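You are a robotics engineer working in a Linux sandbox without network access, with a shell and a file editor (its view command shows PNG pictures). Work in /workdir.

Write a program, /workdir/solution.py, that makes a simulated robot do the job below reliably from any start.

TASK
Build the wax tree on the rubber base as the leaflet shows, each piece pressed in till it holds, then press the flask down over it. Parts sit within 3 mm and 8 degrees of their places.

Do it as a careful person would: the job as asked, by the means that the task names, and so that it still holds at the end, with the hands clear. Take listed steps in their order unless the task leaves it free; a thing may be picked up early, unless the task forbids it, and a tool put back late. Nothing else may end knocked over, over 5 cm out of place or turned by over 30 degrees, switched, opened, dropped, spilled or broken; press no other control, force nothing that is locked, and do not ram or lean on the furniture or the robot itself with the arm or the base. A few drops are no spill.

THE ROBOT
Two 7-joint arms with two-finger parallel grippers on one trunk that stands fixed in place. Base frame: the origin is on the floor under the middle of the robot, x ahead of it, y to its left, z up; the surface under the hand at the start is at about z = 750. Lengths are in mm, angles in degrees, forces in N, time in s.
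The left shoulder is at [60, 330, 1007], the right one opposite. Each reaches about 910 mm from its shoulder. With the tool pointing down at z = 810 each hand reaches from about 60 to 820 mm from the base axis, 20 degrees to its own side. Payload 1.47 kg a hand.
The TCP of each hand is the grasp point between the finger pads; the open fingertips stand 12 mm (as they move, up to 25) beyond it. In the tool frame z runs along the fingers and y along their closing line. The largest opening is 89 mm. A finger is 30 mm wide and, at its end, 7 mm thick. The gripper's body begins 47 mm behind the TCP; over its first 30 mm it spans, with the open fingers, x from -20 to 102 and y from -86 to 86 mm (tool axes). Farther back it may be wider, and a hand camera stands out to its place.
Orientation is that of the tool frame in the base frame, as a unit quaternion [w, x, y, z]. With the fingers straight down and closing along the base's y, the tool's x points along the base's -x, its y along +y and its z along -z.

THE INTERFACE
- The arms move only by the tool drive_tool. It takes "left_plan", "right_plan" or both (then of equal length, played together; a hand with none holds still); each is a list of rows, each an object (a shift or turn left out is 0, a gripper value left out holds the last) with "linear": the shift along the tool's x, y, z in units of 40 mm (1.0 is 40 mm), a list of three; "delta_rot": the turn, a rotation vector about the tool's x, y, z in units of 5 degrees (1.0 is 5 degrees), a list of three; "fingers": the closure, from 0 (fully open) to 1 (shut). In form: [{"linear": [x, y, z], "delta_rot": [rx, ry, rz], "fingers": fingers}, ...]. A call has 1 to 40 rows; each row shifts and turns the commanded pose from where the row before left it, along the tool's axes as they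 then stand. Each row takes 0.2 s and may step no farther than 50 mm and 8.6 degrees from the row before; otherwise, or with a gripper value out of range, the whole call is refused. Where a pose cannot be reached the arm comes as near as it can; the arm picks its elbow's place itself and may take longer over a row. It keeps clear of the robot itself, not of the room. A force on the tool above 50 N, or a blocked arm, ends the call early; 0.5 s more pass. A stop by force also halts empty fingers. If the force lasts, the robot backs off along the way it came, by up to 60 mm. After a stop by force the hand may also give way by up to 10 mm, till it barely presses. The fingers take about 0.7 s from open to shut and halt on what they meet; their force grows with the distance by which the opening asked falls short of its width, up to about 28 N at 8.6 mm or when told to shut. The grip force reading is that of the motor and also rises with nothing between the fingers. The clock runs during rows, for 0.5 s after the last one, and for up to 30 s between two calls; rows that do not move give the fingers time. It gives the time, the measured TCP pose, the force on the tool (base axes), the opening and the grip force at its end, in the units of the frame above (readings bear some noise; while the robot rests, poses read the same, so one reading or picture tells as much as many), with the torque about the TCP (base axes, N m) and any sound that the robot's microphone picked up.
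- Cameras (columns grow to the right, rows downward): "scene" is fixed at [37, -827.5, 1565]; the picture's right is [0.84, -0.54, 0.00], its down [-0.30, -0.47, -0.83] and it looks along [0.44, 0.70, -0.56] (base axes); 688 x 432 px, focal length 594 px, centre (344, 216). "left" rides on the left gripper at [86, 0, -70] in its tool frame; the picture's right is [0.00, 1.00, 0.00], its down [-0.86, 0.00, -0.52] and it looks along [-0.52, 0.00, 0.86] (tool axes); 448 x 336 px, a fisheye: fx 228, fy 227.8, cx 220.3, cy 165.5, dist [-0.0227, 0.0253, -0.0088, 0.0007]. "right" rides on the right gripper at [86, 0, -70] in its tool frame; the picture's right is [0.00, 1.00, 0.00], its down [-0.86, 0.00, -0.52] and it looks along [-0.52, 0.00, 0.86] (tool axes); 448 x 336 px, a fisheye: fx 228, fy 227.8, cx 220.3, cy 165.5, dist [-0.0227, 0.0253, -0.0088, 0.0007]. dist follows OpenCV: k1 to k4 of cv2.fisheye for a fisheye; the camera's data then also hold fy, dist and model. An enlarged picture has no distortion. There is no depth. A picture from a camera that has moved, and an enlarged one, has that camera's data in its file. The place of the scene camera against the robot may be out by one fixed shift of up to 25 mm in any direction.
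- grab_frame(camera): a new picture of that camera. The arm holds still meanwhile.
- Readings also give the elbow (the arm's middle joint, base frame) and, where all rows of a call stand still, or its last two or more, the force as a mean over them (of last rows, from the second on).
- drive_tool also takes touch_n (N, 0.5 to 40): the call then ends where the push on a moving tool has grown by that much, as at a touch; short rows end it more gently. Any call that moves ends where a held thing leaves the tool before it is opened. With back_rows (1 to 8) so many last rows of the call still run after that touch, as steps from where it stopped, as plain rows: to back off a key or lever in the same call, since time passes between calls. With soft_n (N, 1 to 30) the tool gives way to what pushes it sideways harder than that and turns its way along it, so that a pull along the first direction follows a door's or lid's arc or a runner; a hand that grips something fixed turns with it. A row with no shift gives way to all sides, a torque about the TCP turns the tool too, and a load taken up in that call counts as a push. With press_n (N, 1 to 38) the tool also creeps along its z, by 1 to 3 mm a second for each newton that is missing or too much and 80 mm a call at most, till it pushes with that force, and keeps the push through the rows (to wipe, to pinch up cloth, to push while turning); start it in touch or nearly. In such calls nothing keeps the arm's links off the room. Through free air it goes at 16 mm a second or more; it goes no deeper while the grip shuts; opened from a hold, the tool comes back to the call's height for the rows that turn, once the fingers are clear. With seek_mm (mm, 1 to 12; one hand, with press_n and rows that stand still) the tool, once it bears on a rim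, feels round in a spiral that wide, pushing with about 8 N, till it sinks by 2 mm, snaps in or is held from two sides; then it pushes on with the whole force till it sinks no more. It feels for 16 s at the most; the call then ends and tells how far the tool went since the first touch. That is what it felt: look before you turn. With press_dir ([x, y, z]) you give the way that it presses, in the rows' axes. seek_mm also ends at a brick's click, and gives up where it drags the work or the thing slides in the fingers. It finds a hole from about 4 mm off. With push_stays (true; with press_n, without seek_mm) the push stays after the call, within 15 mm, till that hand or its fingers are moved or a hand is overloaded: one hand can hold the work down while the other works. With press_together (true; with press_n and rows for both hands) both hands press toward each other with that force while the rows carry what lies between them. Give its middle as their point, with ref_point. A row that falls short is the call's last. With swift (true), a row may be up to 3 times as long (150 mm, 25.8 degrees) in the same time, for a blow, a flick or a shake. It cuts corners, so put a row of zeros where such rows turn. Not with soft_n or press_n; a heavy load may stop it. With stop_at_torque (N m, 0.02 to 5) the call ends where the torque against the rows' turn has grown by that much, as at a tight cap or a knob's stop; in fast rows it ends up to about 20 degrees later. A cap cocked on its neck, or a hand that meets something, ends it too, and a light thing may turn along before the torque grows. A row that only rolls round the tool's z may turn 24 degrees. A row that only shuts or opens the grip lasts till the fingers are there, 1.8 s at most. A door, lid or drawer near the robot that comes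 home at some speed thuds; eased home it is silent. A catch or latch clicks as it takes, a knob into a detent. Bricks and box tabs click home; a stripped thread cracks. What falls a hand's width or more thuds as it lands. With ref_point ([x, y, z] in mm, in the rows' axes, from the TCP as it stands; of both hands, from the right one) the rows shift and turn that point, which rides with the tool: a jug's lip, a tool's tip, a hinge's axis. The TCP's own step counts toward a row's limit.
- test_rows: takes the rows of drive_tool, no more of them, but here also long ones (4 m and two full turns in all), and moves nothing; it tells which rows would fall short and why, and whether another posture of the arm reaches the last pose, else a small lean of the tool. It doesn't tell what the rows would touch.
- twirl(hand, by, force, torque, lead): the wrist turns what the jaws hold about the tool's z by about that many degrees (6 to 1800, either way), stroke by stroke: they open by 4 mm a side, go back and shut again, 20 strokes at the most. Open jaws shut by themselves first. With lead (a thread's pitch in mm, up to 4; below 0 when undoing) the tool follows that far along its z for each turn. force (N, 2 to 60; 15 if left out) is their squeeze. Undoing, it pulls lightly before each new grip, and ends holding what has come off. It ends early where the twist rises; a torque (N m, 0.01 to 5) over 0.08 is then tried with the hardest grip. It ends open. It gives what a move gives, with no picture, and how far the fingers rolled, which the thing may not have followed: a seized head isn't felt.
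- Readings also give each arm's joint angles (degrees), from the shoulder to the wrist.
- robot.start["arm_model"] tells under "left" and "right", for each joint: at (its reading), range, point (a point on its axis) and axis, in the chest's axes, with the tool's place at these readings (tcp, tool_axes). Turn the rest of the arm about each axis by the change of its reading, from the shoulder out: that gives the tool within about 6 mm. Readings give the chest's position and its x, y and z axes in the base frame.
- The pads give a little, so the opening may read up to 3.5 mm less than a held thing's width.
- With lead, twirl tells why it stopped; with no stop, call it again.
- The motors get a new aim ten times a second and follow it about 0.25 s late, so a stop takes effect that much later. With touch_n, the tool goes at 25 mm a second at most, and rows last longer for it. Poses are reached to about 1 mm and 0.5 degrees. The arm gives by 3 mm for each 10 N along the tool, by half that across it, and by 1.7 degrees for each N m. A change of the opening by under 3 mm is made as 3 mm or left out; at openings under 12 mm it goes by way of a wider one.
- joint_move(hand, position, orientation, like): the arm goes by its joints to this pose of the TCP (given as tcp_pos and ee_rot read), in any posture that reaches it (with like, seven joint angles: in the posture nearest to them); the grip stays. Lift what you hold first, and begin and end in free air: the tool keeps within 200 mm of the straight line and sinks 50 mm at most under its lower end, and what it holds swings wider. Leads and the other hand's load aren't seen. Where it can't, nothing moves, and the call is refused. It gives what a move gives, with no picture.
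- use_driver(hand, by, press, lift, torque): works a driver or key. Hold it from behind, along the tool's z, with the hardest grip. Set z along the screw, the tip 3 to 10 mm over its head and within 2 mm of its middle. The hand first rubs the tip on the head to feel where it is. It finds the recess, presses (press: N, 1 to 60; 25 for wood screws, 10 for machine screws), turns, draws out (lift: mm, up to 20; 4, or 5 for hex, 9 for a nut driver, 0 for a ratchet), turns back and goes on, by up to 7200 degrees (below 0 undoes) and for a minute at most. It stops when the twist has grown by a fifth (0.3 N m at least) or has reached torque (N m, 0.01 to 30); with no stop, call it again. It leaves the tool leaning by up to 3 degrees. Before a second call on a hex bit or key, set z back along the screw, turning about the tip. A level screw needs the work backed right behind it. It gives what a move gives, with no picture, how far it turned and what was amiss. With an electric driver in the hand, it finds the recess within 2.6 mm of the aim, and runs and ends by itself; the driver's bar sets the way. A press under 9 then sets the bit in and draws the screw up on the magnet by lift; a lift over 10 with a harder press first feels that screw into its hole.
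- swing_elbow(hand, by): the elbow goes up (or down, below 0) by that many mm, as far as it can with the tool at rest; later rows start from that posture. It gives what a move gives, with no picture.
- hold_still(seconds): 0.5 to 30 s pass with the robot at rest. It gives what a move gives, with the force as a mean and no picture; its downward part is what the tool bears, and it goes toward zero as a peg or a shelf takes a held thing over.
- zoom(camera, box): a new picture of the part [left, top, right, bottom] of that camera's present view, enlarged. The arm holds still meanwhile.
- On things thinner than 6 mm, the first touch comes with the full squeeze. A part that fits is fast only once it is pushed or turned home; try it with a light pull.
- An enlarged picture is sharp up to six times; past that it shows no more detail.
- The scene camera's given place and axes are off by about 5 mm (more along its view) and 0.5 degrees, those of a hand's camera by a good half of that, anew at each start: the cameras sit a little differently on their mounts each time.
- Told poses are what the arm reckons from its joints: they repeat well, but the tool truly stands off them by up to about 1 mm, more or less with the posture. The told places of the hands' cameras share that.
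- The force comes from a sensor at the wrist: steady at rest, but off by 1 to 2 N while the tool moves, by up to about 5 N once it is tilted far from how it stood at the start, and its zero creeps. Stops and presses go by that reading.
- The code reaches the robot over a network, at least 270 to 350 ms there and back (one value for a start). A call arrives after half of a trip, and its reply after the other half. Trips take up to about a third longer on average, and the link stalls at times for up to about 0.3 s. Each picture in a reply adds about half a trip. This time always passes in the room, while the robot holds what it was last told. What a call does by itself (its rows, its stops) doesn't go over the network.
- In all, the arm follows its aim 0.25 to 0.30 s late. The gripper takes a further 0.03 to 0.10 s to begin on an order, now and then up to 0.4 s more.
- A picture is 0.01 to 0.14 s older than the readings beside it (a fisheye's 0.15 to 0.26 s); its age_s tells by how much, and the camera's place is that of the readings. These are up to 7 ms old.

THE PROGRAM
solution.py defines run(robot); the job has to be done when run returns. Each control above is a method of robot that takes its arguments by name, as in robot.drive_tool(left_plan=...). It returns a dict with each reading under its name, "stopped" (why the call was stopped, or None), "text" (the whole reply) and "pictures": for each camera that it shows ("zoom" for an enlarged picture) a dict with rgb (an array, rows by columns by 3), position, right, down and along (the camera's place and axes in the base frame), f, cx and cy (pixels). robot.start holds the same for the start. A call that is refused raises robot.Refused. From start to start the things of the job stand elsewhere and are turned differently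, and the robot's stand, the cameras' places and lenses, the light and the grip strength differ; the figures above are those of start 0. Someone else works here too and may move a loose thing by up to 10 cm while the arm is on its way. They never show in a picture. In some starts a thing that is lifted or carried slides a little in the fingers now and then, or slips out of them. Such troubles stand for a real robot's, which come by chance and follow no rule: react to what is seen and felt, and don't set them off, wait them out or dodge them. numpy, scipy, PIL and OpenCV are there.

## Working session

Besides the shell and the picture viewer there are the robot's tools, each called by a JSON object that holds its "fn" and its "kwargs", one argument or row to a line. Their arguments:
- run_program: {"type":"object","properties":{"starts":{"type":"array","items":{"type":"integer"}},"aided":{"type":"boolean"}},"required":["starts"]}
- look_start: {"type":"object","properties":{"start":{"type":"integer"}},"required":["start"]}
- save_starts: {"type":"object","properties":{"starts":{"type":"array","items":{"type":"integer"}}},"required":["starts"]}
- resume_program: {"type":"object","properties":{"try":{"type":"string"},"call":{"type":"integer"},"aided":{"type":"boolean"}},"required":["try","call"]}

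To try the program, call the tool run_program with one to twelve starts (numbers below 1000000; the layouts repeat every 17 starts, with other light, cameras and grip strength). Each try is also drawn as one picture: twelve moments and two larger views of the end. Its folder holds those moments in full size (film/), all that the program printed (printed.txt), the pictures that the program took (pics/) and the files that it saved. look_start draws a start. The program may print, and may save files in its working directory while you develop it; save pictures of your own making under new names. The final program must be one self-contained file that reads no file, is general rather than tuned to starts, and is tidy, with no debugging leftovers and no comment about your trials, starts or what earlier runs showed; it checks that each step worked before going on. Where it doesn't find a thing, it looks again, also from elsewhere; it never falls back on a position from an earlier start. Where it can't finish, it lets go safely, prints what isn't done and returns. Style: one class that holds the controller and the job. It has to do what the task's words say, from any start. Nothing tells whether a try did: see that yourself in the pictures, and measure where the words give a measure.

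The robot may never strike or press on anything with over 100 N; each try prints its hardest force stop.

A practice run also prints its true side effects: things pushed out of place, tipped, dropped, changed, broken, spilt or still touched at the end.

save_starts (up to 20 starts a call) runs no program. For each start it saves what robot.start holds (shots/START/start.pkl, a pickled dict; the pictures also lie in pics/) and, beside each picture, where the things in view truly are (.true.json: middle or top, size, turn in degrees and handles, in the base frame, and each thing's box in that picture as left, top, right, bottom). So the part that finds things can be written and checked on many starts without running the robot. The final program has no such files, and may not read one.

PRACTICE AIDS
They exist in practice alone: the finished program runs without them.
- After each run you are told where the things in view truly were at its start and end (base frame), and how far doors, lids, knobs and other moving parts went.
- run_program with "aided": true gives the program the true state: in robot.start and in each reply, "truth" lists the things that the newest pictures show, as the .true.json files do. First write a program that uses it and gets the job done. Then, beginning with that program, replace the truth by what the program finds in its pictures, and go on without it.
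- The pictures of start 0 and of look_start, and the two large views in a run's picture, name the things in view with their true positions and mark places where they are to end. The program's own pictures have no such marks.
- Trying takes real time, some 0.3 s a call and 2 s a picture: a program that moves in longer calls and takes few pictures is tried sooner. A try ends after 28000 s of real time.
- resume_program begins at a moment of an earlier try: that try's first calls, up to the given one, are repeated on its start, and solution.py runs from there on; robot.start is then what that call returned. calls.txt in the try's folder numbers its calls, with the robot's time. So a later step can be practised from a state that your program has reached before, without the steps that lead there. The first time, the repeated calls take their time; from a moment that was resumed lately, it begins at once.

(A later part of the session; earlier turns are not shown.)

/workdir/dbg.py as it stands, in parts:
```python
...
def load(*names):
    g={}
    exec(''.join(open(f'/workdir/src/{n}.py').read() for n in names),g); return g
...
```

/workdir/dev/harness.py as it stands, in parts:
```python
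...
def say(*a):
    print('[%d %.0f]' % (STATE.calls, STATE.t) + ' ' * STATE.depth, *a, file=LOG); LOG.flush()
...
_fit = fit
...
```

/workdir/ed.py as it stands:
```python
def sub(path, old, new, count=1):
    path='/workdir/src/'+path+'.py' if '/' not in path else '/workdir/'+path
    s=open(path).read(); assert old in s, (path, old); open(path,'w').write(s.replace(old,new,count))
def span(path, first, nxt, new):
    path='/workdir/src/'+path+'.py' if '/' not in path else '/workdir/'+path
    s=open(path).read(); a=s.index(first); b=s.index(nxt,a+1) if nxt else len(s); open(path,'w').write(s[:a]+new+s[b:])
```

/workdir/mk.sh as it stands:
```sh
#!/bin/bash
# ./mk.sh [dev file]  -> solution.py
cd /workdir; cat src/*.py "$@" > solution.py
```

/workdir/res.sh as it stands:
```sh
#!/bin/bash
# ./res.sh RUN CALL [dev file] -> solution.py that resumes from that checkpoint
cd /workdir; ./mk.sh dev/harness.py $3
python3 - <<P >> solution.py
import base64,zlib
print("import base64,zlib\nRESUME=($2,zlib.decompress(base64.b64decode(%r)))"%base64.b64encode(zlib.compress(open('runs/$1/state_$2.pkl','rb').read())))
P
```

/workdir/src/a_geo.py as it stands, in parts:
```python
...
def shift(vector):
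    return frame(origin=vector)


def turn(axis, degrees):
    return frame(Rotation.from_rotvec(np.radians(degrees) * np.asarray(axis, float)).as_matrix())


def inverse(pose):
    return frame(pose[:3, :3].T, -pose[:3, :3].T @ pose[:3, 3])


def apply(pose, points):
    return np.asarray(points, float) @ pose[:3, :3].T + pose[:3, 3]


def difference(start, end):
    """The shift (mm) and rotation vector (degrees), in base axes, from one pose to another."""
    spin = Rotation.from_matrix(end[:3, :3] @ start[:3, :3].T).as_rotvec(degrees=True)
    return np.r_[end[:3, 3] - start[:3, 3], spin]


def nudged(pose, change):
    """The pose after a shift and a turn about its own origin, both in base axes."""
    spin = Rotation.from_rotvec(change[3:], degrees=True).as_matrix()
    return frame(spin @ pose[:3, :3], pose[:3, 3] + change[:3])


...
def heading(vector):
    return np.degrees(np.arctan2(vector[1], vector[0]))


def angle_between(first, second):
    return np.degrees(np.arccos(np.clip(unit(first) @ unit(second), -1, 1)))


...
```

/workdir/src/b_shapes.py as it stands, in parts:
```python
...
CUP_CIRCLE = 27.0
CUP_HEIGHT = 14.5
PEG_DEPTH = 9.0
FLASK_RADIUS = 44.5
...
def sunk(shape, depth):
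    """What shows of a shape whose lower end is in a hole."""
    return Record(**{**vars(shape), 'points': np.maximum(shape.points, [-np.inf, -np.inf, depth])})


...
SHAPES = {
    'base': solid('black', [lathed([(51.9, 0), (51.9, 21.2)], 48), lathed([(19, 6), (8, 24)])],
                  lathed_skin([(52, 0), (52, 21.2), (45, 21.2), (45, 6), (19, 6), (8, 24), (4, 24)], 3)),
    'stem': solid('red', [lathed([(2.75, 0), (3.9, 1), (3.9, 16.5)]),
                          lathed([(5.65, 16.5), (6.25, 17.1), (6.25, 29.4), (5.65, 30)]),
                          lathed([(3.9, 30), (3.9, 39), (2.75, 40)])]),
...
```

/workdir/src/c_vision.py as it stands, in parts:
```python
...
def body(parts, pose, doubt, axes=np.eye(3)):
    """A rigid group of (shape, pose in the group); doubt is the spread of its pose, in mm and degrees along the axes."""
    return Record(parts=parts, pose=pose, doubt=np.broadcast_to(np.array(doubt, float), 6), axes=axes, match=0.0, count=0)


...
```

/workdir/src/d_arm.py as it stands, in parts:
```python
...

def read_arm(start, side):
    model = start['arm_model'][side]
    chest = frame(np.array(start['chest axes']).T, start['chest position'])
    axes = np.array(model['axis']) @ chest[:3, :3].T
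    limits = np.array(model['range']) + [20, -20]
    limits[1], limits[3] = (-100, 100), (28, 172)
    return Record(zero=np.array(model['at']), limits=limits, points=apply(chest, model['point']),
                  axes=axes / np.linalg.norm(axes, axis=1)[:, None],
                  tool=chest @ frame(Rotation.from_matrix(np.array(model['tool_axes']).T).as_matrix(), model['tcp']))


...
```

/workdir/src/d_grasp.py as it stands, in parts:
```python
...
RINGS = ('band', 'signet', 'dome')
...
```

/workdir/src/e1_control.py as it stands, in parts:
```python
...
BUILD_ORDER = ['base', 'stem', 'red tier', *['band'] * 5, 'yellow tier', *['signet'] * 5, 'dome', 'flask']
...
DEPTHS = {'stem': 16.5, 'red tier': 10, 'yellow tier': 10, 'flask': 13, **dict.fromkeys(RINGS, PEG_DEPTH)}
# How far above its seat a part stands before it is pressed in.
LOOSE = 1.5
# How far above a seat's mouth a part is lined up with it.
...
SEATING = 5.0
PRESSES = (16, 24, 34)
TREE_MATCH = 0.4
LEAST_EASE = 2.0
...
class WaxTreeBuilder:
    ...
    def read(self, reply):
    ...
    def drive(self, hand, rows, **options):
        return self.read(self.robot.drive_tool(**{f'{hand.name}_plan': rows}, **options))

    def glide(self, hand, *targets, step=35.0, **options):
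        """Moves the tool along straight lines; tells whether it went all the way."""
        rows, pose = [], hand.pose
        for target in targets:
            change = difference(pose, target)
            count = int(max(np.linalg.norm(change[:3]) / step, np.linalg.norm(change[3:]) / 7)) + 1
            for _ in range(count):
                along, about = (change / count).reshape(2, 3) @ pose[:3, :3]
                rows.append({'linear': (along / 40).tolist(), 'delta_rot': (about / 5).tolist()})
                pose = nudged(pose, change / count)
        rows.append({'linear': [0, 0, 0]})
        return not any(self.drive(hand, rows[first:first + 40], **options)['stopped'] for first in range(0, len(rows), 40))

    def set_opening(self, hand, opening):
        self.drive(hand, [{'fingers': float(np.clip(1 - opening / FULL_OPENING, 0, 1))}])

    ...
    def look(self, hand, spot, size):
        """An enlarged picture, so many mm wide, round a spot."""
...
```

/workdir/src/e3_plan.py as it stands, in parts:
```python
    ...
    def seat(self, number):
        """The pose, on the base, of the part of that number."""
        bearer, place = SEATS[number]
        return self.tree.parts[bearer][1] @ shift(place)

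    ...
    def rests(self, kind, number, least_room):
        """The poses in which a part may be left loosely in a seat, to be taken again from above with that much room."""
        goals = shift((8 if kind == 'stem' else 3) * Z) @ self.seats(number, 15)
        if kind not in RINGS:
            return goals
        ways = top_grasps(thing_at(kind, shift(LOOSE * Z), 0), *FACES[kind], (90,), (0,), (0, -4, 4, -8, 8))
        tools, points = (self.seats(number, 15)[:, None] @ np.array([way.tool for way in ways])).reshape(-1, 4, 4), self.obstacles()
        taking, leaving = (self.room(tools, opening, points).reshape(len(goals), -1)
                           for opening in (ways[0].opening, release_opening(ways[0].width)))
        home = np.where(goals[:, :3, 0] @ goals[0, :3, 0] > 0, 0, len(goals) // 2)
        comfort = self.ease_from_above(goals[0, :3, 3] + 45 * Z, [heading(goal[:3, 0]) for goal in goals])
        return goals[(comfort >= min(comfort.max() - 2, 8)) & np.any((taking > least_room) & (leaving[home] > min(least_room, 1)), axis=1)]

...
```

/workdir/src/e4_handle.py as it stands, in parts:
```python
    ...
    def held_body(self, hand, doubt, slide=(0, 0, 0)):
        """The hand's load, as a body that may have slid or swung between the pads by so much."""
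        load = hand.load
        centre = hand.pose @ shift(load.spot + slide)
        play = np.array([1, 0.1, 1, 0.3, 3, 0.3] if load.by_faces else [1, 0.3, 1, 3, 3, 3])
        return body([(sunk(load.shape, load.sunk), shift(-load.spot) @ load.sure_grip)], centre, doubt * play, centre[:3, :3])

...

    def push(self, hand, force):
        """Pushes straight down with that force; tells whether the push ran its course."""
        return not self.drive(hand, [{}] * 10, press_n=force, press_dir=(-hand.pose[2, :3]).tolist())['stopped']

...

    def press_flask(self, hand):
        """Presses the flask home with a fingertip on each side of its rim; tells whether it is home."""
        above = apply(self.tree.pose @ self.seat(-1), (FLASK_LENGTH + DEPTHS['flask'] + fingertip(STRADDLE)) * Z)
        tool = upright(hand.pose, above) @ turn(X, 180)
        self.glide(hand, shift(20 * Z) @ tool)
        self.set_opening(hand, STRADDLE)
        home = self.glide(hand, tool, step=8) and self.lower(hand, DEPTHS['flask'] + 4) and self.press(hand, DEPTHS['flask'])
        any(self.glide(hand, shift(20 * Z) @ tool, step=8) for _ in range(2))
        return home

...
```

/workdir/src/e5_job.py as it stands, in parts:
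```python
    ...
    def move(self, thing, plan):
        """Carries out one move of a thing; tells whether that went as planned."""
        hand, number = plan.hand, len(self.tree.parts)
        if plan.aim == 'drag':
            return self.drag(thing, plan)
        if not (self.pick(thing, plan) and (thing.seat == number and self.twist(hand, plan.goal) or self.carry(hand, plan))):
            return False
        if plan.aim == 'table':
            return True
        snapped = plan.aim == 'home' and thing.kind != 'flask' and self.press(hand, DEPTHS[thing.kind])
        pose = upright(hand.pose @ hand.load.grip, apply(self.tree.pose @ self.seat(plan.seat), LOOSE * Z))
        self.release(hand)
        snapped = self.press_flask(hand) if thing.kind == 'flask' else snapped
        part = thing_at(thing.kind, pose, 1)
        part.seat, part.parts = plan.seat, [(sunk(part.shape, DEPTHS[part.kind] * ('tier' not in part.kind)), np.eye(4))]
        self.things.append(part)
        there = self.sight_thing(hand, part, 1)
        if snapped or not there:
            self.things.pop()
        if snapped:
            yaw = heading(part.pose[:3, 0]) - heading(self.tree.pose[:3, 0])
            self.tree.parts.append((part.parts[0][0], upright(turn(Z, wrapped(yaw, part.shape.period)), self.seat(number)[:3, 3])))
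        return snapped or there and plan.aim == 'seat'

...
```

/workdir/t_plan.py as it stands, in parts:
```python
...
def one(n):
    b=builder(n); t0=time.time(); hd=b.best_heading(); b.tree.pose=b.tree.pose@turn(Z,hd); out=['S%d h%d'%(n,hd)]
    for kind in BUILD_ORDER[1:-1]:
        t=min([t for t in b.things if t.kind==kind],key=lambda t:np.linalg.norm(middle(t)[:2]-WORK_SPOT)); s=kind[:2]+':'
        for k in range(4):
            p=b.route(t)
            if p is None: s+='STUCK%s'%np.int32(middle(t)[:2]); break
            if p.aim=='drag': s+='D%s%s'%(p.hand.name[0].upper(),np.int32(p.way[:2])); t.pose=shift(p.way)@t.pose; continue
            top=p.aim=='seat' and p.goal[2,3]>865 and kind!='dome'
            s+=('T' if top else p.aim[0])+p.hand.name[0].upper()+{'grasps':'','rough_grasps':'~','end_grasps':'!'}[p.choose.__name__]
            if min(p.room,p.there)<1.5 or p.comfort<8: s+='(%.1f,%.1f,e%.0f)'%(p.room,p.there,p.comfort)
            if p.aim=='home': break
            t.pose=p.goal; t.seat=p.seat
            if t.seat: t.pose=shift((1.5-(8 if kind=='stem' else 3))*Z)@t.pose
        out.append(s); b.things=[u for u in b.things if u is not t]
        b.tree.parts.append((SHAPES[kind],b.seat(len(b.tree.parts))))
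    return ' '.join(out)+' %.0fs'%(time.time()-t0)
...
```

```bash
cd /workdir; cat > /tmp/e.py <<'E'
from ed import *
span('e1_control','    def glide(','    def set_opening','''    def glide(self, hand, *targets, step=35.0, **options):
        """Moves the tool along straight lines; tells whether it went all the way."""
        rows = rows_through([hand.pose, *targets], step) + [{'linear': [0, 0, 0]}]
        return not any(self.drive(hand, rows[first:first + 40], **options)['stopped'] for first in range(0, len(rows), 40))

''')
sub('d_arm','def read_arm(','''def rows_through(poses, step):
    """The rows of a plan that leads along straight lines from the first pose through the others, so many mm at a time."""
    rows = []
    for pose, target in zip(poses, poses[1:]):
        change = difference(pose, target)
        count = int(max(np.linalg.norm(change[:3]) / step, np.linalg.norm(change[3:]) / 7)) + 1
        for done in range(count):
            along, about = (change / count).reshape(2, 3) @ nudged(pose, change * done / count)[:3, :3]
            rows.append({'linear': (along / 40).tolist(), 'delta_rot': (about / 5).tolist()})
    return rows


def read_arm(''')
sub('e1_control',"PRESSES = (16, 24, 34)\n",'''# The force that takes each kind of part home, and by how much the last push is harder.
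PRESSES = {'red tier': 24, 'yellow tier': 24, 'flask': 24, **dict.fromkeys(['stem', *RINGS], 15)}
HARDER = 1.35
# A part snaps only when it is straight in its seat: the degrees by which it is leaned outward with a cup that bends
# under the push, and by which it is rocked about its foot if it doesn't go home.
BEND = 2.0
ROCKING = 3.5
''')
span('e4_handle','    def push(','    def press_flask','''    def push(self, hand, force, tools):
        """Pushes straight down with that force while the tool goes through the poses; tells whether the push ran its course."""
        rows = rows_through(tools, 1) + [{}] * 8
        return not self.drive(hand, rows, press_n=force, press_dir=(-hand.pose[2, :3]).tolist())['stopped']

    def press(self, hand, number):
        """Pushes a part till it snaps into the seat of that number, unless it gives way; tells whether it is home."""
        kind, place, first = BUILD_ORDER[number], self.seat(number), hand.pose
        foot = self.tree.pose @ place @ turn(Z, heading(place[:3, 3] + 1e-3 * X))
        bend = turn(Y, BEND * np.hypot(*place[:2, 3]) / CUP_CIRCLE)
        rocks = [turn(axis, side * ROCKING) for axis, side in ((Y, 1), (X, 1), (Y, -1), (X, -1)) if hand.load]
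        tools = [first] + [foot @ bend @ lean @ inverse(foot) @ first for lean in (np.eye(4), *rocks, np.eye(4))]
        for index, share in enumerate([1] * (len(tools) - 2) + [HARDER]):
            if (self.snapped or hand.pose[2, 3] < first[2, 3] - DEPTHS[kind] - 3
                    or not self.push(hand, share * PRESSES[kind], tools[index:index + 2])):
                break
        return self.snapped

''')
sub('e4_handle',"self.press(hand, DEPTHS['flask'])","self.press(hand, -1)")
sub('e5_job',"self.press(hand, DEPTHS[thing.kind])","self.press(hand, number)")
sub('e4_handle',"[1, 0.1, 1, 0.3, 3, 0.3] if load.by_faces","[1, 0.1, 1, 2, 3, 0.3] if load.by_faces")
sub('b_shapes',"PEG_DEPTH = 9.0","PEG_DEPTH = 8.1")
sub('e1_control',"LOOSE = 1.5","LOOSE = 1.2")
sub('e3_plan',"(8 if kind == 'stem' else 3)","(8 if kind == 'stem' else 2.2)")
E
PYTHONPATH=.:$PYTHONPATH python3 /tmp/e.py; sed -i "s/(1.5-(8 if kind=='stem' else 3))/(1.2-(8 if kind=='stem' else 2.2))/" t_plan.py; cat src/a_geo.py | sed -n 1,80p; cat > dev/p9.py <<'E'

BEND = 0
def experiment(b):
    L, R = b.hands; b.read(b.robot.hold_still(seconds=0.5)); b.snapped = False
    L.load = Record(grip=np.eye(4))
    b.press(L, 9)
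    raise RuntimeError('snags')
E
./res.sh 029_start27 573 dev/p9.py
```

```text
"""Builds the wax tree of the leaflet on its rubber base and presses the flask down over it."""
import itertools
from types import SimpleNamespace as Record

import cv2
import numpy as np
from scipy.linalg import block_diag
from scipy.spatial import ConvexHull, cKDTree
from scipy.spatial.transform import Rotation

X, Y, Z = np.eye(3)


# ---------------------------------------------------------------- poses (4 x 4 matrices, mm)

def unit(vector):
    return np.asarray(vector, float) / np.linalg.norm(vector)


def frame(rotation=np.eye(3), origin=(0, 0, 0)):
    pose = np.eye(4)
    pose[:3, :3], pose[:3, 3] = rotation, origin
    return pose


def shift(vector):
    return frame(origin=vector)


def turn(axis, degrees):
    return frame(Rotation.from_rotvec(np.radians(degrees) * np.asarray(axis, float)).as_matrix())


def inverse(pose):
    return frame(pose[:3, :3].T, -pose[:3, :3].T @ pose[:3, 3])


def apply(pose, points):
    return np.asarray(points, float) @ pose[:3, :3].T + pose[:3, 3]


def difference(start, end):
    """The shift (mm) and rotation vector (degrees), in base axes, from one pose to another."""
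    spin = Rotation.from_matrix(end[:3, :3] @ start[:3, :3].T).as_rotvec(degrees=True)
    return np.r_[end[:3, 3] - start[:3, 3], spin]


def nudged(pose, change):
    """The pose after a shift and a turn about its own origin, both in base axes."""
    spin = Rotation.from_rotvec(change[3:], degrees=True).as_matrix()
    return frame(spin @ pose[:3, :3], pose[:3, 3] + change[:3])


def upright(pose, origin):
    """The pose without its tilt, at another origin."""
    return shift(origin) @ turn(Z, heading(pose[:3, 0]))


def between(low, high):
    """A pose straight over the low one, on the way up to the high one."""
    return shift(0.5 * (high[2, 3] - low[2, 3]) * Z) @ low


def heading(vector):
    return np.degrees(np.arctan2(vector[1], vector[0]))


def angle_between(first, second):
    return np.degrees(np.arccos(np.clip(unit(first) @ unit(second), -1, 1)))


def wrapped(degrees, period=360):
    return (degrees + period / 2) % period - period / 2
```

{"fn": "resume_program", "kwargs": {
  "try": "029_start27",
  "call": 567
}}

```text
start 27: the program ran to its end; ended at 1114 s after 7 calls; force stops 0; side effects: wax signet is still touched; wax tier high is still touched; picture: runs/034_start27/film.png
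truly, at the start (base frame, mm): rubber sprue base middle [717.0, 85.0, 762.0], turned -90.0 degrees; wax stem middle [679.0, 208.0, 756.0], turned 143.0 degrees; red wax tier middle [537.0, 385.0, 784.0], turned -81.0 degrees; wax band middle [584.0, -31.0, 772.0], turned -83.0 degrees; wax band middle [630.0, -74.0, 772.0], turned -83.0 degrees; wax band middle [664.0, -22.0, 772.0], turned -83.0 degrees; wax band middle [709.0, -65.0, 772.0], turned -83.0 degrees; wax band middle [743.0, -12.0, 772.0], turned -83.0 degrees; yellow wax tier middle [746.0, 351.0, 782.0], turned -121.0 degrees; wax signet middle [767.0, 198.0, 753.0], turned 47.0 degrees; wax signet middle [742.0, -129.0, 753.0], turned 97.0 degrees; wax signet middle [805.0, -293.0, 753.0], turned 98.0 degrees; wax signet middle [596.0, 188.0, 753.0], turned -139.0 degrees; wax signet middle [510.0, -161.0, 753.0], turned 73.0 degrees; wax dome middle [831.0, 75.0, 754.0], turned 177.0 degrees; perforated flask middle [637.0, -248.0, 794.0], turned -125.0 degrees
truly, at the end (base frame, mm): rubber sprue base middle [718.0, 83.0, 762.0], turned -86.0 degrees; red wax tier middle [723.0, 84.0, 816.0], turned -70.0 degrees; wax band middle [746.0, 93.0, 809.0], turned -68.0 degrees; wax band middle [737.0, 62.0, 810.0], turned -71.0 degrees; wax band middle [720.0, 110.0, 811.0], turned -68.0 degrees; wax band middle [695.0, 91.0, 813.0], turned -71.0 degrees; wax band middle [706.0, 61.0, 812.0], turned -72.0 degrees; yellow wax tier middle [726.0, 82.0, 857.0], turned -143.0 degrees; wax signet middle [767.0, 198.0, 753.0], turned 47.0 degrees; wax signet middle [742.0, -129.0, 753.0], turned 97.0 degrees; wax signet middle [805.0, -293.0, 753.0], turned 98.0 degrees; wax signet middle [748.0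, 91.0, 856.0], turned -67.0 degrees; wax signet middle [510.0, -161.0, 753.0], turned 73.0 degrees; wax dome middle [831.0, 75.0, 754.0], turned 177.0 degrees; perforated flask middle [637.0, -248.0, 794.0], turned -125.0 degrees; pattern board middle [686.0, -44.0, 757.0], turned -83.0 degrees
```

```bash
cd /workdir; cat runs/034_start27/log.txt
```

```text
[575 1097]  push True l [745.6  94.3 889.9] o9.2 F[ 0.2  1.4 15.1] tip[ 29.4   0.8 140.2] 15 N (2s)
[576 1100]  push True l [747.2  94.6 889.2] o9.2 F[ 0.4  0.9 15.4] tip[ 31.    0.5 139.5] 15 N (2s)
[577 1103]  push True l [746.1  91.  889.5] o9.2 F[-0.4  0.6 15.3] tip[ 28.8  -2.5 139.8] 15 N (2s)
[578 1107]  push True l [742.7  93.  889.4] o8.9 F[ 0.9  0.5 15.3] tip[ 26.3   0.5 139.7] 15 N (3s)
[579 1110]  push True l [744.1  96.  888.5] o9.2 F[ 1.   0.  14.7] tip[ 28.6   2.9 138.8] 15 N (2s)
[580 1114]  push True l [746.3  93.8 888.2] o9.2 F[ 1.2  0.5 20.5] tip[ 29.9   0.1 138.5] 20 N (2s)
[580 1114] press !! False l [746.3  93.8 888.2] o9.2 F[ 1.2  0.5 20.5] (14s)
[580 1114] !! ERROR snags
[580 1114] END
```

```bash
cd /workdir; cat > dev/p9.py <<'E'

def experiment(b):
    L, R = b.hands; b.read(b.robot.hold_still(seconds=0.5)); home = L.pose.copy(); b.snapped = False
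    T = b.tree.pose; foot = b.tree.pose @ b.seat(9); tip = apply(foot, 5 * Z)
    def measure(name):
        vs = [b.look(h, tip + 10 * Z, 90) for h in (L, R)]; vs[1].doubt = 2
        low = body(b.tree.parts[:1], T, (2, 2, .3, .1, .1, .1))
        yel = body([(b.tree.parts[8][0], np.eye(4))], T @ b.tree.parts[8][1], (3, 3, 1, 4, 4, 4), T[:3, :3])
        red = body([(b.tree.parts[2][0], np.eye(4))], T @ b.tree.parts[2][1], (3, 3, 1, 4, 4, 4), T[:3, :3])
        ring = body([(sunk(SHAPES['signet'], 8), np.eye(4))], T @ b.seat(9) @ shift(1 * Z), (3, 3, 2, 6, 6, 3), T[:3, :3])
        _fit([low, red, body(b.tree.parts[3:8], T, (3, 3, 1, 3, 3, 3)), yel, ring], vs, (5, 3, 3, 2, 1.2, .7, .5))
        rel = inverse(yel.pose) @ ring.pose
        say(name, (difference(home, L.pose).reshape(2, 3) @ T[:3, :3]).ravel(), L.force @ T[:3, :3], 'yellow', (yel.pose[:3, 2] @ T[:3, :3])[:2] * 57.3, 'ring', (ring.pose[:3, 2] @ T[:3, :3])[:2] * 57.3, rel[:3, 3], angle_between(rel[:3, 2], Z).round(1), ring.match.round(2))
        if b.snapped: raise RuntimeError('snags')
    def push(f, a, c):
        b.drive(L, rows_through([foot @ turn(Y, x) @ inverse(foot) @ home for x in (a, c)], 1) + [{}] * 8, press_n=f, press_dir=(-L.pose[2, :3]).tolist(), push_stays=True)
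        measure('%d N lean %d' % (f, c))
    push(15, 0, 0); push(10, 0, 0)
    b.glide(L, shift(-1.2 * Z) @ home, step=1); measure('off')
    b.set_opening(L, 16); measure('open')
    b.set_opening(L, 0); measure('shut')
    b.glide(L, shift(4 * Z) @ home, step=1); measure('lift')
    b.glide(L, home, step=1); measure('back')
    push(6, 0, -3); push(12, -3, -3); push(12, -3, -1); push(12, -1, 1); push(12, 1, 3); push(12, 3, 5)
    raise RuntimeError('snags')
E
./res.sh 029_start27 573 dev/p9.py
```

```text
(no output)
```

{"fn": "resume_program", "kwargs": {
  "try": "029_start27",
  "call": 567
}}

```text
start 27: the program ran to its end; ended at 1116 s after 19 calls; force stops 0; side effects: wax signet is still touched; picture: runs/035_start27/film.png
truly, at the start (base frame, mm): rubber sprue base middle [717.0, 85.0, 762.0], turned -90.0 degrees; wax stem middle [679.0, 208.0, 756.0], turned 143.0 degrees; red wax tier middle [537.0, 385.0, 784.0], turned -81.0 degrees; wax band middle [584.0, -31.0, 772.0], turned -83.0 degrees; wax band middle [630.0, -74.0, 772.0], turned -83.0 degrees; wax band middle [664.0, -22.0, 772.0], turned -83.0 degrees; wax band middle [709.0, -65.0, 772.0], turned -83.0 degrees; wax band middle [743.0, -12.0, 772.0], turned -83.0 degrees; yellow wax tier middle [746.0, 351.0, 782.0], turned -121.0 degrees; wax signet middle [767.0, 198.0, 753.0], turned 47.0 degrees; wax signet middle [742.0, -129.0, 753.0], turned 97.0 degrees; wax signet middle [805.0, -293.0, 753.0], turned 98.0 degrees; wax signet middle [596.0, 188.0, 753.0], turned -139.0 degrees; wax signet middle [510.0, -161.0, 753.0], turned 73.0 degrees; wax dome middle [831.0, 75.0, 754.0], turned 177.0 degrees; perforated flask middle [637.0, -248.0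, 794.0], turned -125.0 degrees
truly, at the end (base frame, mm): rubber sprue base middle [718.0, 83.0, 762.0], turned -86.0 degrees; red wax tier middle [720.0, 85.0, 816.0], turned -70.0 degrees; wax band middle [743.0, 93.0, 812.0], turned -68.0 degrees; wax band middle [734.0, 62.0, 812.0], turned -71.0 degrees; wax band middle [716.0, 111.0, 811.0], turned -67.0 degrees; wax band middle [692.0, 91.0, 811.0], turned -71.0 degrees; wax band middle [703.0, 61.0, 811.0], turned -71.0 degrees; yellow wax tier middle [719.0, 82.0, 857.0], turned -142.0 degrees; wax signet middle [767.0, 198.0, 753.0], turned 47.0 degrees; wax signet middle [742.0, -129.0, 753.0], turned 97.0 degrees; wax signet middle [805.0, -293.0, 753.0], turned 98.0 degrees; wax signet middle [742.0, 92.0, 859.0], turned -67.0 degrees; wax signet middle [510.0, -161.0, 753.0], turned 73.0 degrees; wax dome middle [831.0, 75.0, 754.0], turned 177.0 degrees; perforated flask middle [637.0, -248.0, 794.0], turned -125.0 degrees; pattern board middle [686.0, -44.0, 757.0], turned -83.0 degrees
```

```bash
cd /workdir; cat runs/035_start27/log.txt
```

```text
[577 1097] 15 N lean 0 [ 3.4 -1.8 -3.6 -0.5 -0.8  0.2] [ 0.6  1.1 15.1] yellow [ 4.  -0.8] ring [-2.6 -0.8] [27.1 -0.3  6.6] 6.6 0.79
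[580 1101] 10 N lean 0 [ 1.7 -1.1 -2.9 -0.3 -0.5  0.2] [ 0.3  0.3 10.4] yellow [ 3. -0.] ring [-3.6 -1.1] [27.2 -0.   6.5] 6.7 0.78
[583 1104] off [-0.3 -0.4 -2.6 -0.2 -0.1  0.2] [ 1.  -0.4  8.3] yellow [1.9 0.6] ring [-5.  -0.9] [27.3 -0.   6.6] 7.1 0.77
[586 1107] open [-0.1 -0.4 -3.  -0.2 -0.1  0.2] [ 0.3 -0.1 -0.4] yellow [-0.4  0.5] ring [-5.9 -3. ] [27.1  0.2  6.6] 6.6 0.79
[589 1110] shut [-0.2 -0.4 -3.1 -0.2 -0.   0.2] [-0.3 -0.1 -0.3] yellow [0.3 0.5] ring [-1.3 -3. ] [27.   0.2  6.6] 3.9 0.78
[590 1114] heard: snap  [('heard', 'snap')]
[592 1114] lift [-1.3  0.4 -3.   0.4  0.4 -0.2] [ 1.  -1.   2.1] yellow [-0.1  0.9] ring [-1.7 -2.1] [26.7 -0.   6.5] 3.5 0.79
[592 1114] !! ERROR snags
[592 1114] END
```

```bash
cd /workdir; cat runs/035_start27/log2.txt | grep -v zoom; tail -22 runs/035_start27/calls.txt; grep -n "def glide" -A5 solution.py
```

```text
574 hold_still 
575 drive_tool l [745.6, 94.3, 889.9] o9.2 F[0.2, 1.2, 15.1] M[0.01, -0.05, 0.0] 15
578 drive_tool l [744.2, 94.1, 890.2] o9.2 F[0.2, 0.4, 10.4] M[0.0, -0.04, 0.01] 10
581 drive_tool l [741.8, 94.4, 890.6] o9.2 F[1.1, -0.1, 8.3] M[-0.03, -0.06, 0.01] 
584 drive_tool l [741.9, 94.5, 890.2] o16.3 F[0.3, 0.0, -0.4] M[0.0, -0.04, 0.01] 
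587 drive_tool l [741.8, 94.5, 890.1] o9.2 F[-0.2, -0.2, -0.3] M[0.0, -0.03, 0.01] 
590 drive_tool l [740.8, 94.6, 890.3] o9.2 F[1.3, -0.6, 2.1] M[-0.03, -0.12, 0.04] 
565 1091.6 s drive_tool
566 1091.9 s zoom
567 1092.4 s zoom
568 1094.0 s hold_still
569 1096.6 s drive_tool
570 1097.0 s zoom
571 1097.6 s zoom
572 1100.9 s drive_tool
573 1101.3 s zoom
574 1101.9 s zoom
575 1104.1 s drive_tool
576 1104.5 s zoom
577 1105.1 s zoom
578 1107.4 s drive_tool
579 1107.8 s zoom
580 1108.4 s zoom
581 1110.3 s drive_tool
582 1110.6 s zoom
583 1111.2 s zoom
584 1114.4 s drive_tool
585 1114.8 s zoom
586 1115.3 s zoom
989:    def glide(self, hand, *targets, step=35.0, **options):
990-        """Moves the tool along straight lines; tells whether it went all the way."""
991-        rows = rows_through([hand.pose, *targets], step) + [{'linear': [0, 0, 0]}]
992-        return not any(self.drive(hand, rows[first:first + 40], **options)['stopped'] for first in range(0, len(rows), 40))
993-
994-    def set_opening(self, hand, opening):
```

```bash
cd /workdir; python3 - <<'E'
s=open('dev/p9.py').read()
s=s.replace("        if b.snapped: raise RuntimeError('snags')\n","")
s=s.replace("b.glide(L, shift(4 * Z) @ home, step=1); measure('lift')","rows = rows_through([L.pose, shift(4 * Z) @ home], 1); say(rows[0], len(rows)); say(b.drive(L, rows + [{}])['text'][:900]); measure('lift'); say(b.drive(L, [{}] * 3)['text'][:300]); say(b.drive(L, rows)['text'][:300]); raise RuntimeError('snags')")
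open('dev/p9.py','w').write(s)
E
./res.sh 029_start27 573 dev/p9.py
```

```text
(no output)
```

{"fn": "resume_program", "kwargs": {
  "try": "029_start27",
  "call": 567
}}

```text
start 27: the program ran to its end; ended at 1120 s after 21 calls; force stops 0; side effects: wax signet is still touched; picture: runs/036_start27/film.png
truly, at the start (base frame, mm): rubber sprue base middle [717.0, 85.0, 762.0], turned -90.0 degrees; wax stem middle [679.0, 208.0, 756.0], turned 143.0 degrees; red wax tier middle [537.0, 385.0, 784.0], turned -81.0 degrees; wax band middle [584.0, -31.0, 772.0], turned -83.0 degrees; wax band middle [630.0, -74.0, 772.0], turned -83.0 degrees; wax band middle [664.0, -22.0, 772.0], turned -83.0 degrees; wax band middle [709.0, -65.0, 772.0], turned -83.0 degrees; wax band middle [743.0, -12.0, 772.0], turned -83.0 degrees; yellow wax tier middle [746.0, 351.0, 782.0], turned -121.0 degrees; wax signet middle [767.0, 198.0, 753.0], turned 47.0 degrees; wax signet middle [742.0, -129.0, 753.0], turned 97.0 degrees; wax signet middle [805.0, -293.0, 753.0], turned 98.0 degrees; wax signet middle [596.0, 188.0, 753.0], turned -139.0 degrees; wax signet middle [510.0, -161.0, 753.0], turned 73.0 degrees; wax dome middle [831.0, 75.0, 754.0], turned 177.0 degrees; perforated flask middle [637.0, -248.0, 794.0], turned -125.0 degrees
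truly, at the end (base frame, mm): rubber sprue base middle [719.0, 84.0, 762.0], turned -85.0 degrees; red wax tier middle [721.0, 85.0, 816.0], turned -67.0 degrees; wax band middle [744.0, 94.0, 811.0], turned -65.0 degrees; wax band middle [736.0, 63.0, 811.0], turned -68.0 degrees; wax band middle [716.0, 111.0, 811.0], turned -65.0 degrees; wax band middle [692.0, 90.0, 811.0], turned -68.0 degrees; wax band middle [705.0, 61.0, 811.0], turned -69.0 degrees; yellow wax tier middle [720.0, 82.0, 857.0], turned -140.0 degrees; wax signet middle [767.0, 198.0, 753.0], turned 47.0 degrees; wax signet middle [742.0, -129.0, 753.0], turned 97.0 degrees; wax signet middle [805.0, -293.0, 753.0], turned 98.0 degrees; wax signet middle [743.0, 93.0, 862.0], turned -68.0 degrees; wax signet middle [510.0, -161.0, 753.0], turned 73.0 degrees; wax dome middle [831.0, 75.0, 754.0], turned 177.0 degrees; perforated flask middle [637.0, -248.0, 794.0], turned -125.0 degrees; pattern board middle [686.0, -44.0, 757.0], turned -83.0 degrees
```

```bash
cd /workdir; cat runs/036_start27/log.txt
```

```text
[577 1097] 15 N lean 0 [ 3.4 -1.8 -3.6 -0.5 -0.8  0.2] [ 0.6  1.1 15.1] yellow [ 4.  -0.8] ring [-2.6 -0.8] [27.1 -0.3  6.6] 6.6 0.78
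[580 1101] 10 N lean 0 [ 1.7 -1.1 -2.9 -0.3 -0.5  0.2] [ 0.2  0.4 10.4] yellow [ 3. -0.] ring [-3.6 -1.1] [27.2 -0.   6.5] 6.7 0.81
[583 1104] off [-0.2 -0.6 -2.6 -0.2 -0.1  0.2] [ 0.9 -0.3  8.2] yellow [1.9 0.6] ring [-5.1 -1.1] [27.3  0.   6.6] 7.1 0.77
[586 1108] open [-1.  -0.4 -2.2 -0.2 -0.1  0.2] [ 0.4 -0.  -0.2] yellow [-0.7  0.5] ring [-6.7 -3.3] [27.3  0.3  6.7] 7.2 0.8
[589 1111] shut [-1.  -0.4 -2.2 -0.2 -0.1  0.2] [-0.3 -0.1 -0.3] yellow [0.4 0.6] ring [-2.7 -2.8] [27.   0.2  6.6] 4.6 0.79
[589 1111] {'linear': [-0.004101541594524458, 0.00225453971868552, -0.022076448725820617], 'delta_rot': [0.003142701399070852, 0.005641343732568118, 0.0047446120588350935]} 7
[590 1115] time_s: 1114.7
left_tcp_pos: [741.7, 95.2, 890.7]
left_ee_rot: [0.075, 0.538, 0.835, -0.09]
left_contact_force: [0.5, -0.4, 2.2]
left_moment: [-0.04, -0.08, 0.01]
left_opening: 9.2
left_grasp_force: 27.8
left_joint angles: [14.1, 55.4, 2.5, 48.2, 10.9, 71.5, 126.8]
left_elbow: [321.9, 261.9, 1130.2]
right_tcp_pos: [654.6, -59.9, 966.7]
right_ee_rot: [0.273, -0.475, 0.822, 0.158]
right_contact_force: [-0.2, -0.4, 2.1]
right_moment: [-0.19, 0.05, 0.02]
right_opening: 88.4
right_grasp_force: 0.1
right_joint angles: [20.3, 19.1, -0.8, 103.2, 42.4, 35.8, 109.3]
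right_elbow: [197.0, -280.0, 1266.9]
left joints allow a turn about the tool's z of: [320.0, -50.0]
chest position: [-0.1, 0.1, 1007.1]
chest axes: [[1.0, 0.0, 0.0], [0.0, 1.0, 0.0], [0.0, 0.0, 1.0]]
[592 1115] lift [-0.2  0.3 -2.3  0.1  0.6 -0.3] [ 0.3 -0.5  2.2] yellow [0.7 0.9] ring [-2.1 -3. ] [27.1  0.1  6.6] 4.8 0.8
[593 1118] time_s: 1117.7
left_tcp_pos: [741.7, 95.3, 890.7]
left_ee_rot: [0.075, 0.538, 0.835, -0.09]
left_contact_force: [0.3, -0.4, 2.3]
left_mean force: [0.33, -0.42, 2.28]
left_moment: [-0.02, -0.08, 0.01]
left_opening: 9.2
left_grasp_force: 27.8
left_joint angles: [14.1, 55.4, 2.5, 48.2, 10.9, 71.5, 126.
[594 1120] time_s: 1120.2
left_tcp_pos: [741.4, 95.4, 894.7]
left_ee_rot: [0.072, 0.538, 0.835, -0.087]
left_contact_force: [-0.3, -0.5, -0.3]
left_moment: [0.01, -0.05, 0.01]
left_opening: 9.2
left_grasp_force: 28.2
left_joint angles: [14.3, 55.8, 2.2, 46.8, 10.6, 72.8, 127.2]
left_elbow: [323.1, 260.9, 1128.
[594 1120] !! ERROR snags
[594 1120] END
```

```bash
cd /workdir && ls && wc -l src/*.py
```

```text
bad.sh
bak
bench.py
crop.py
dbg.py
dev
e1.py
ed.py
fingerfit.py
lay.py
leaf.pkl
lg.sh
log.txt
log2.txt
m3.pkl
maps.pkl
mk.sh
mkmaps.py
mont.py
old_solution_018.py
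pic.py
pics
plan_out.txt
pushes.py
pushes2.py
rec.pkl
replay.py
res.sh
runs
sh.sh
shapefit.py
shapefit2.py
shapelib.py
shots
solution.py
src
st.py
start0
t.py
t_board.py
t_edge.py
t_f.py
t_fl.py
t_flask.py
t_leaf.py
t_lie.py
t_map.py
t_mount.py
t_plan.py
t_rec.py
t_rec2.py
t_room.py
t_stand.py
t_stem.py
t_stuck.py
t_watch.py
t_zoom.py
v
xlib.py
    75 src/a_geo.py
    94 src/b_shapes.py
   209 src/c_vision.py
   232 src/c_vision2.py
   176 src/d_arm.py
   122 src/d_grasp.py
   163 src/e1_control.py
   171 src/e2_map.py
   193 src/e3_plan.py
   270 src/e4_handle.py
   108 src/e5_job.py
  1813 total
```

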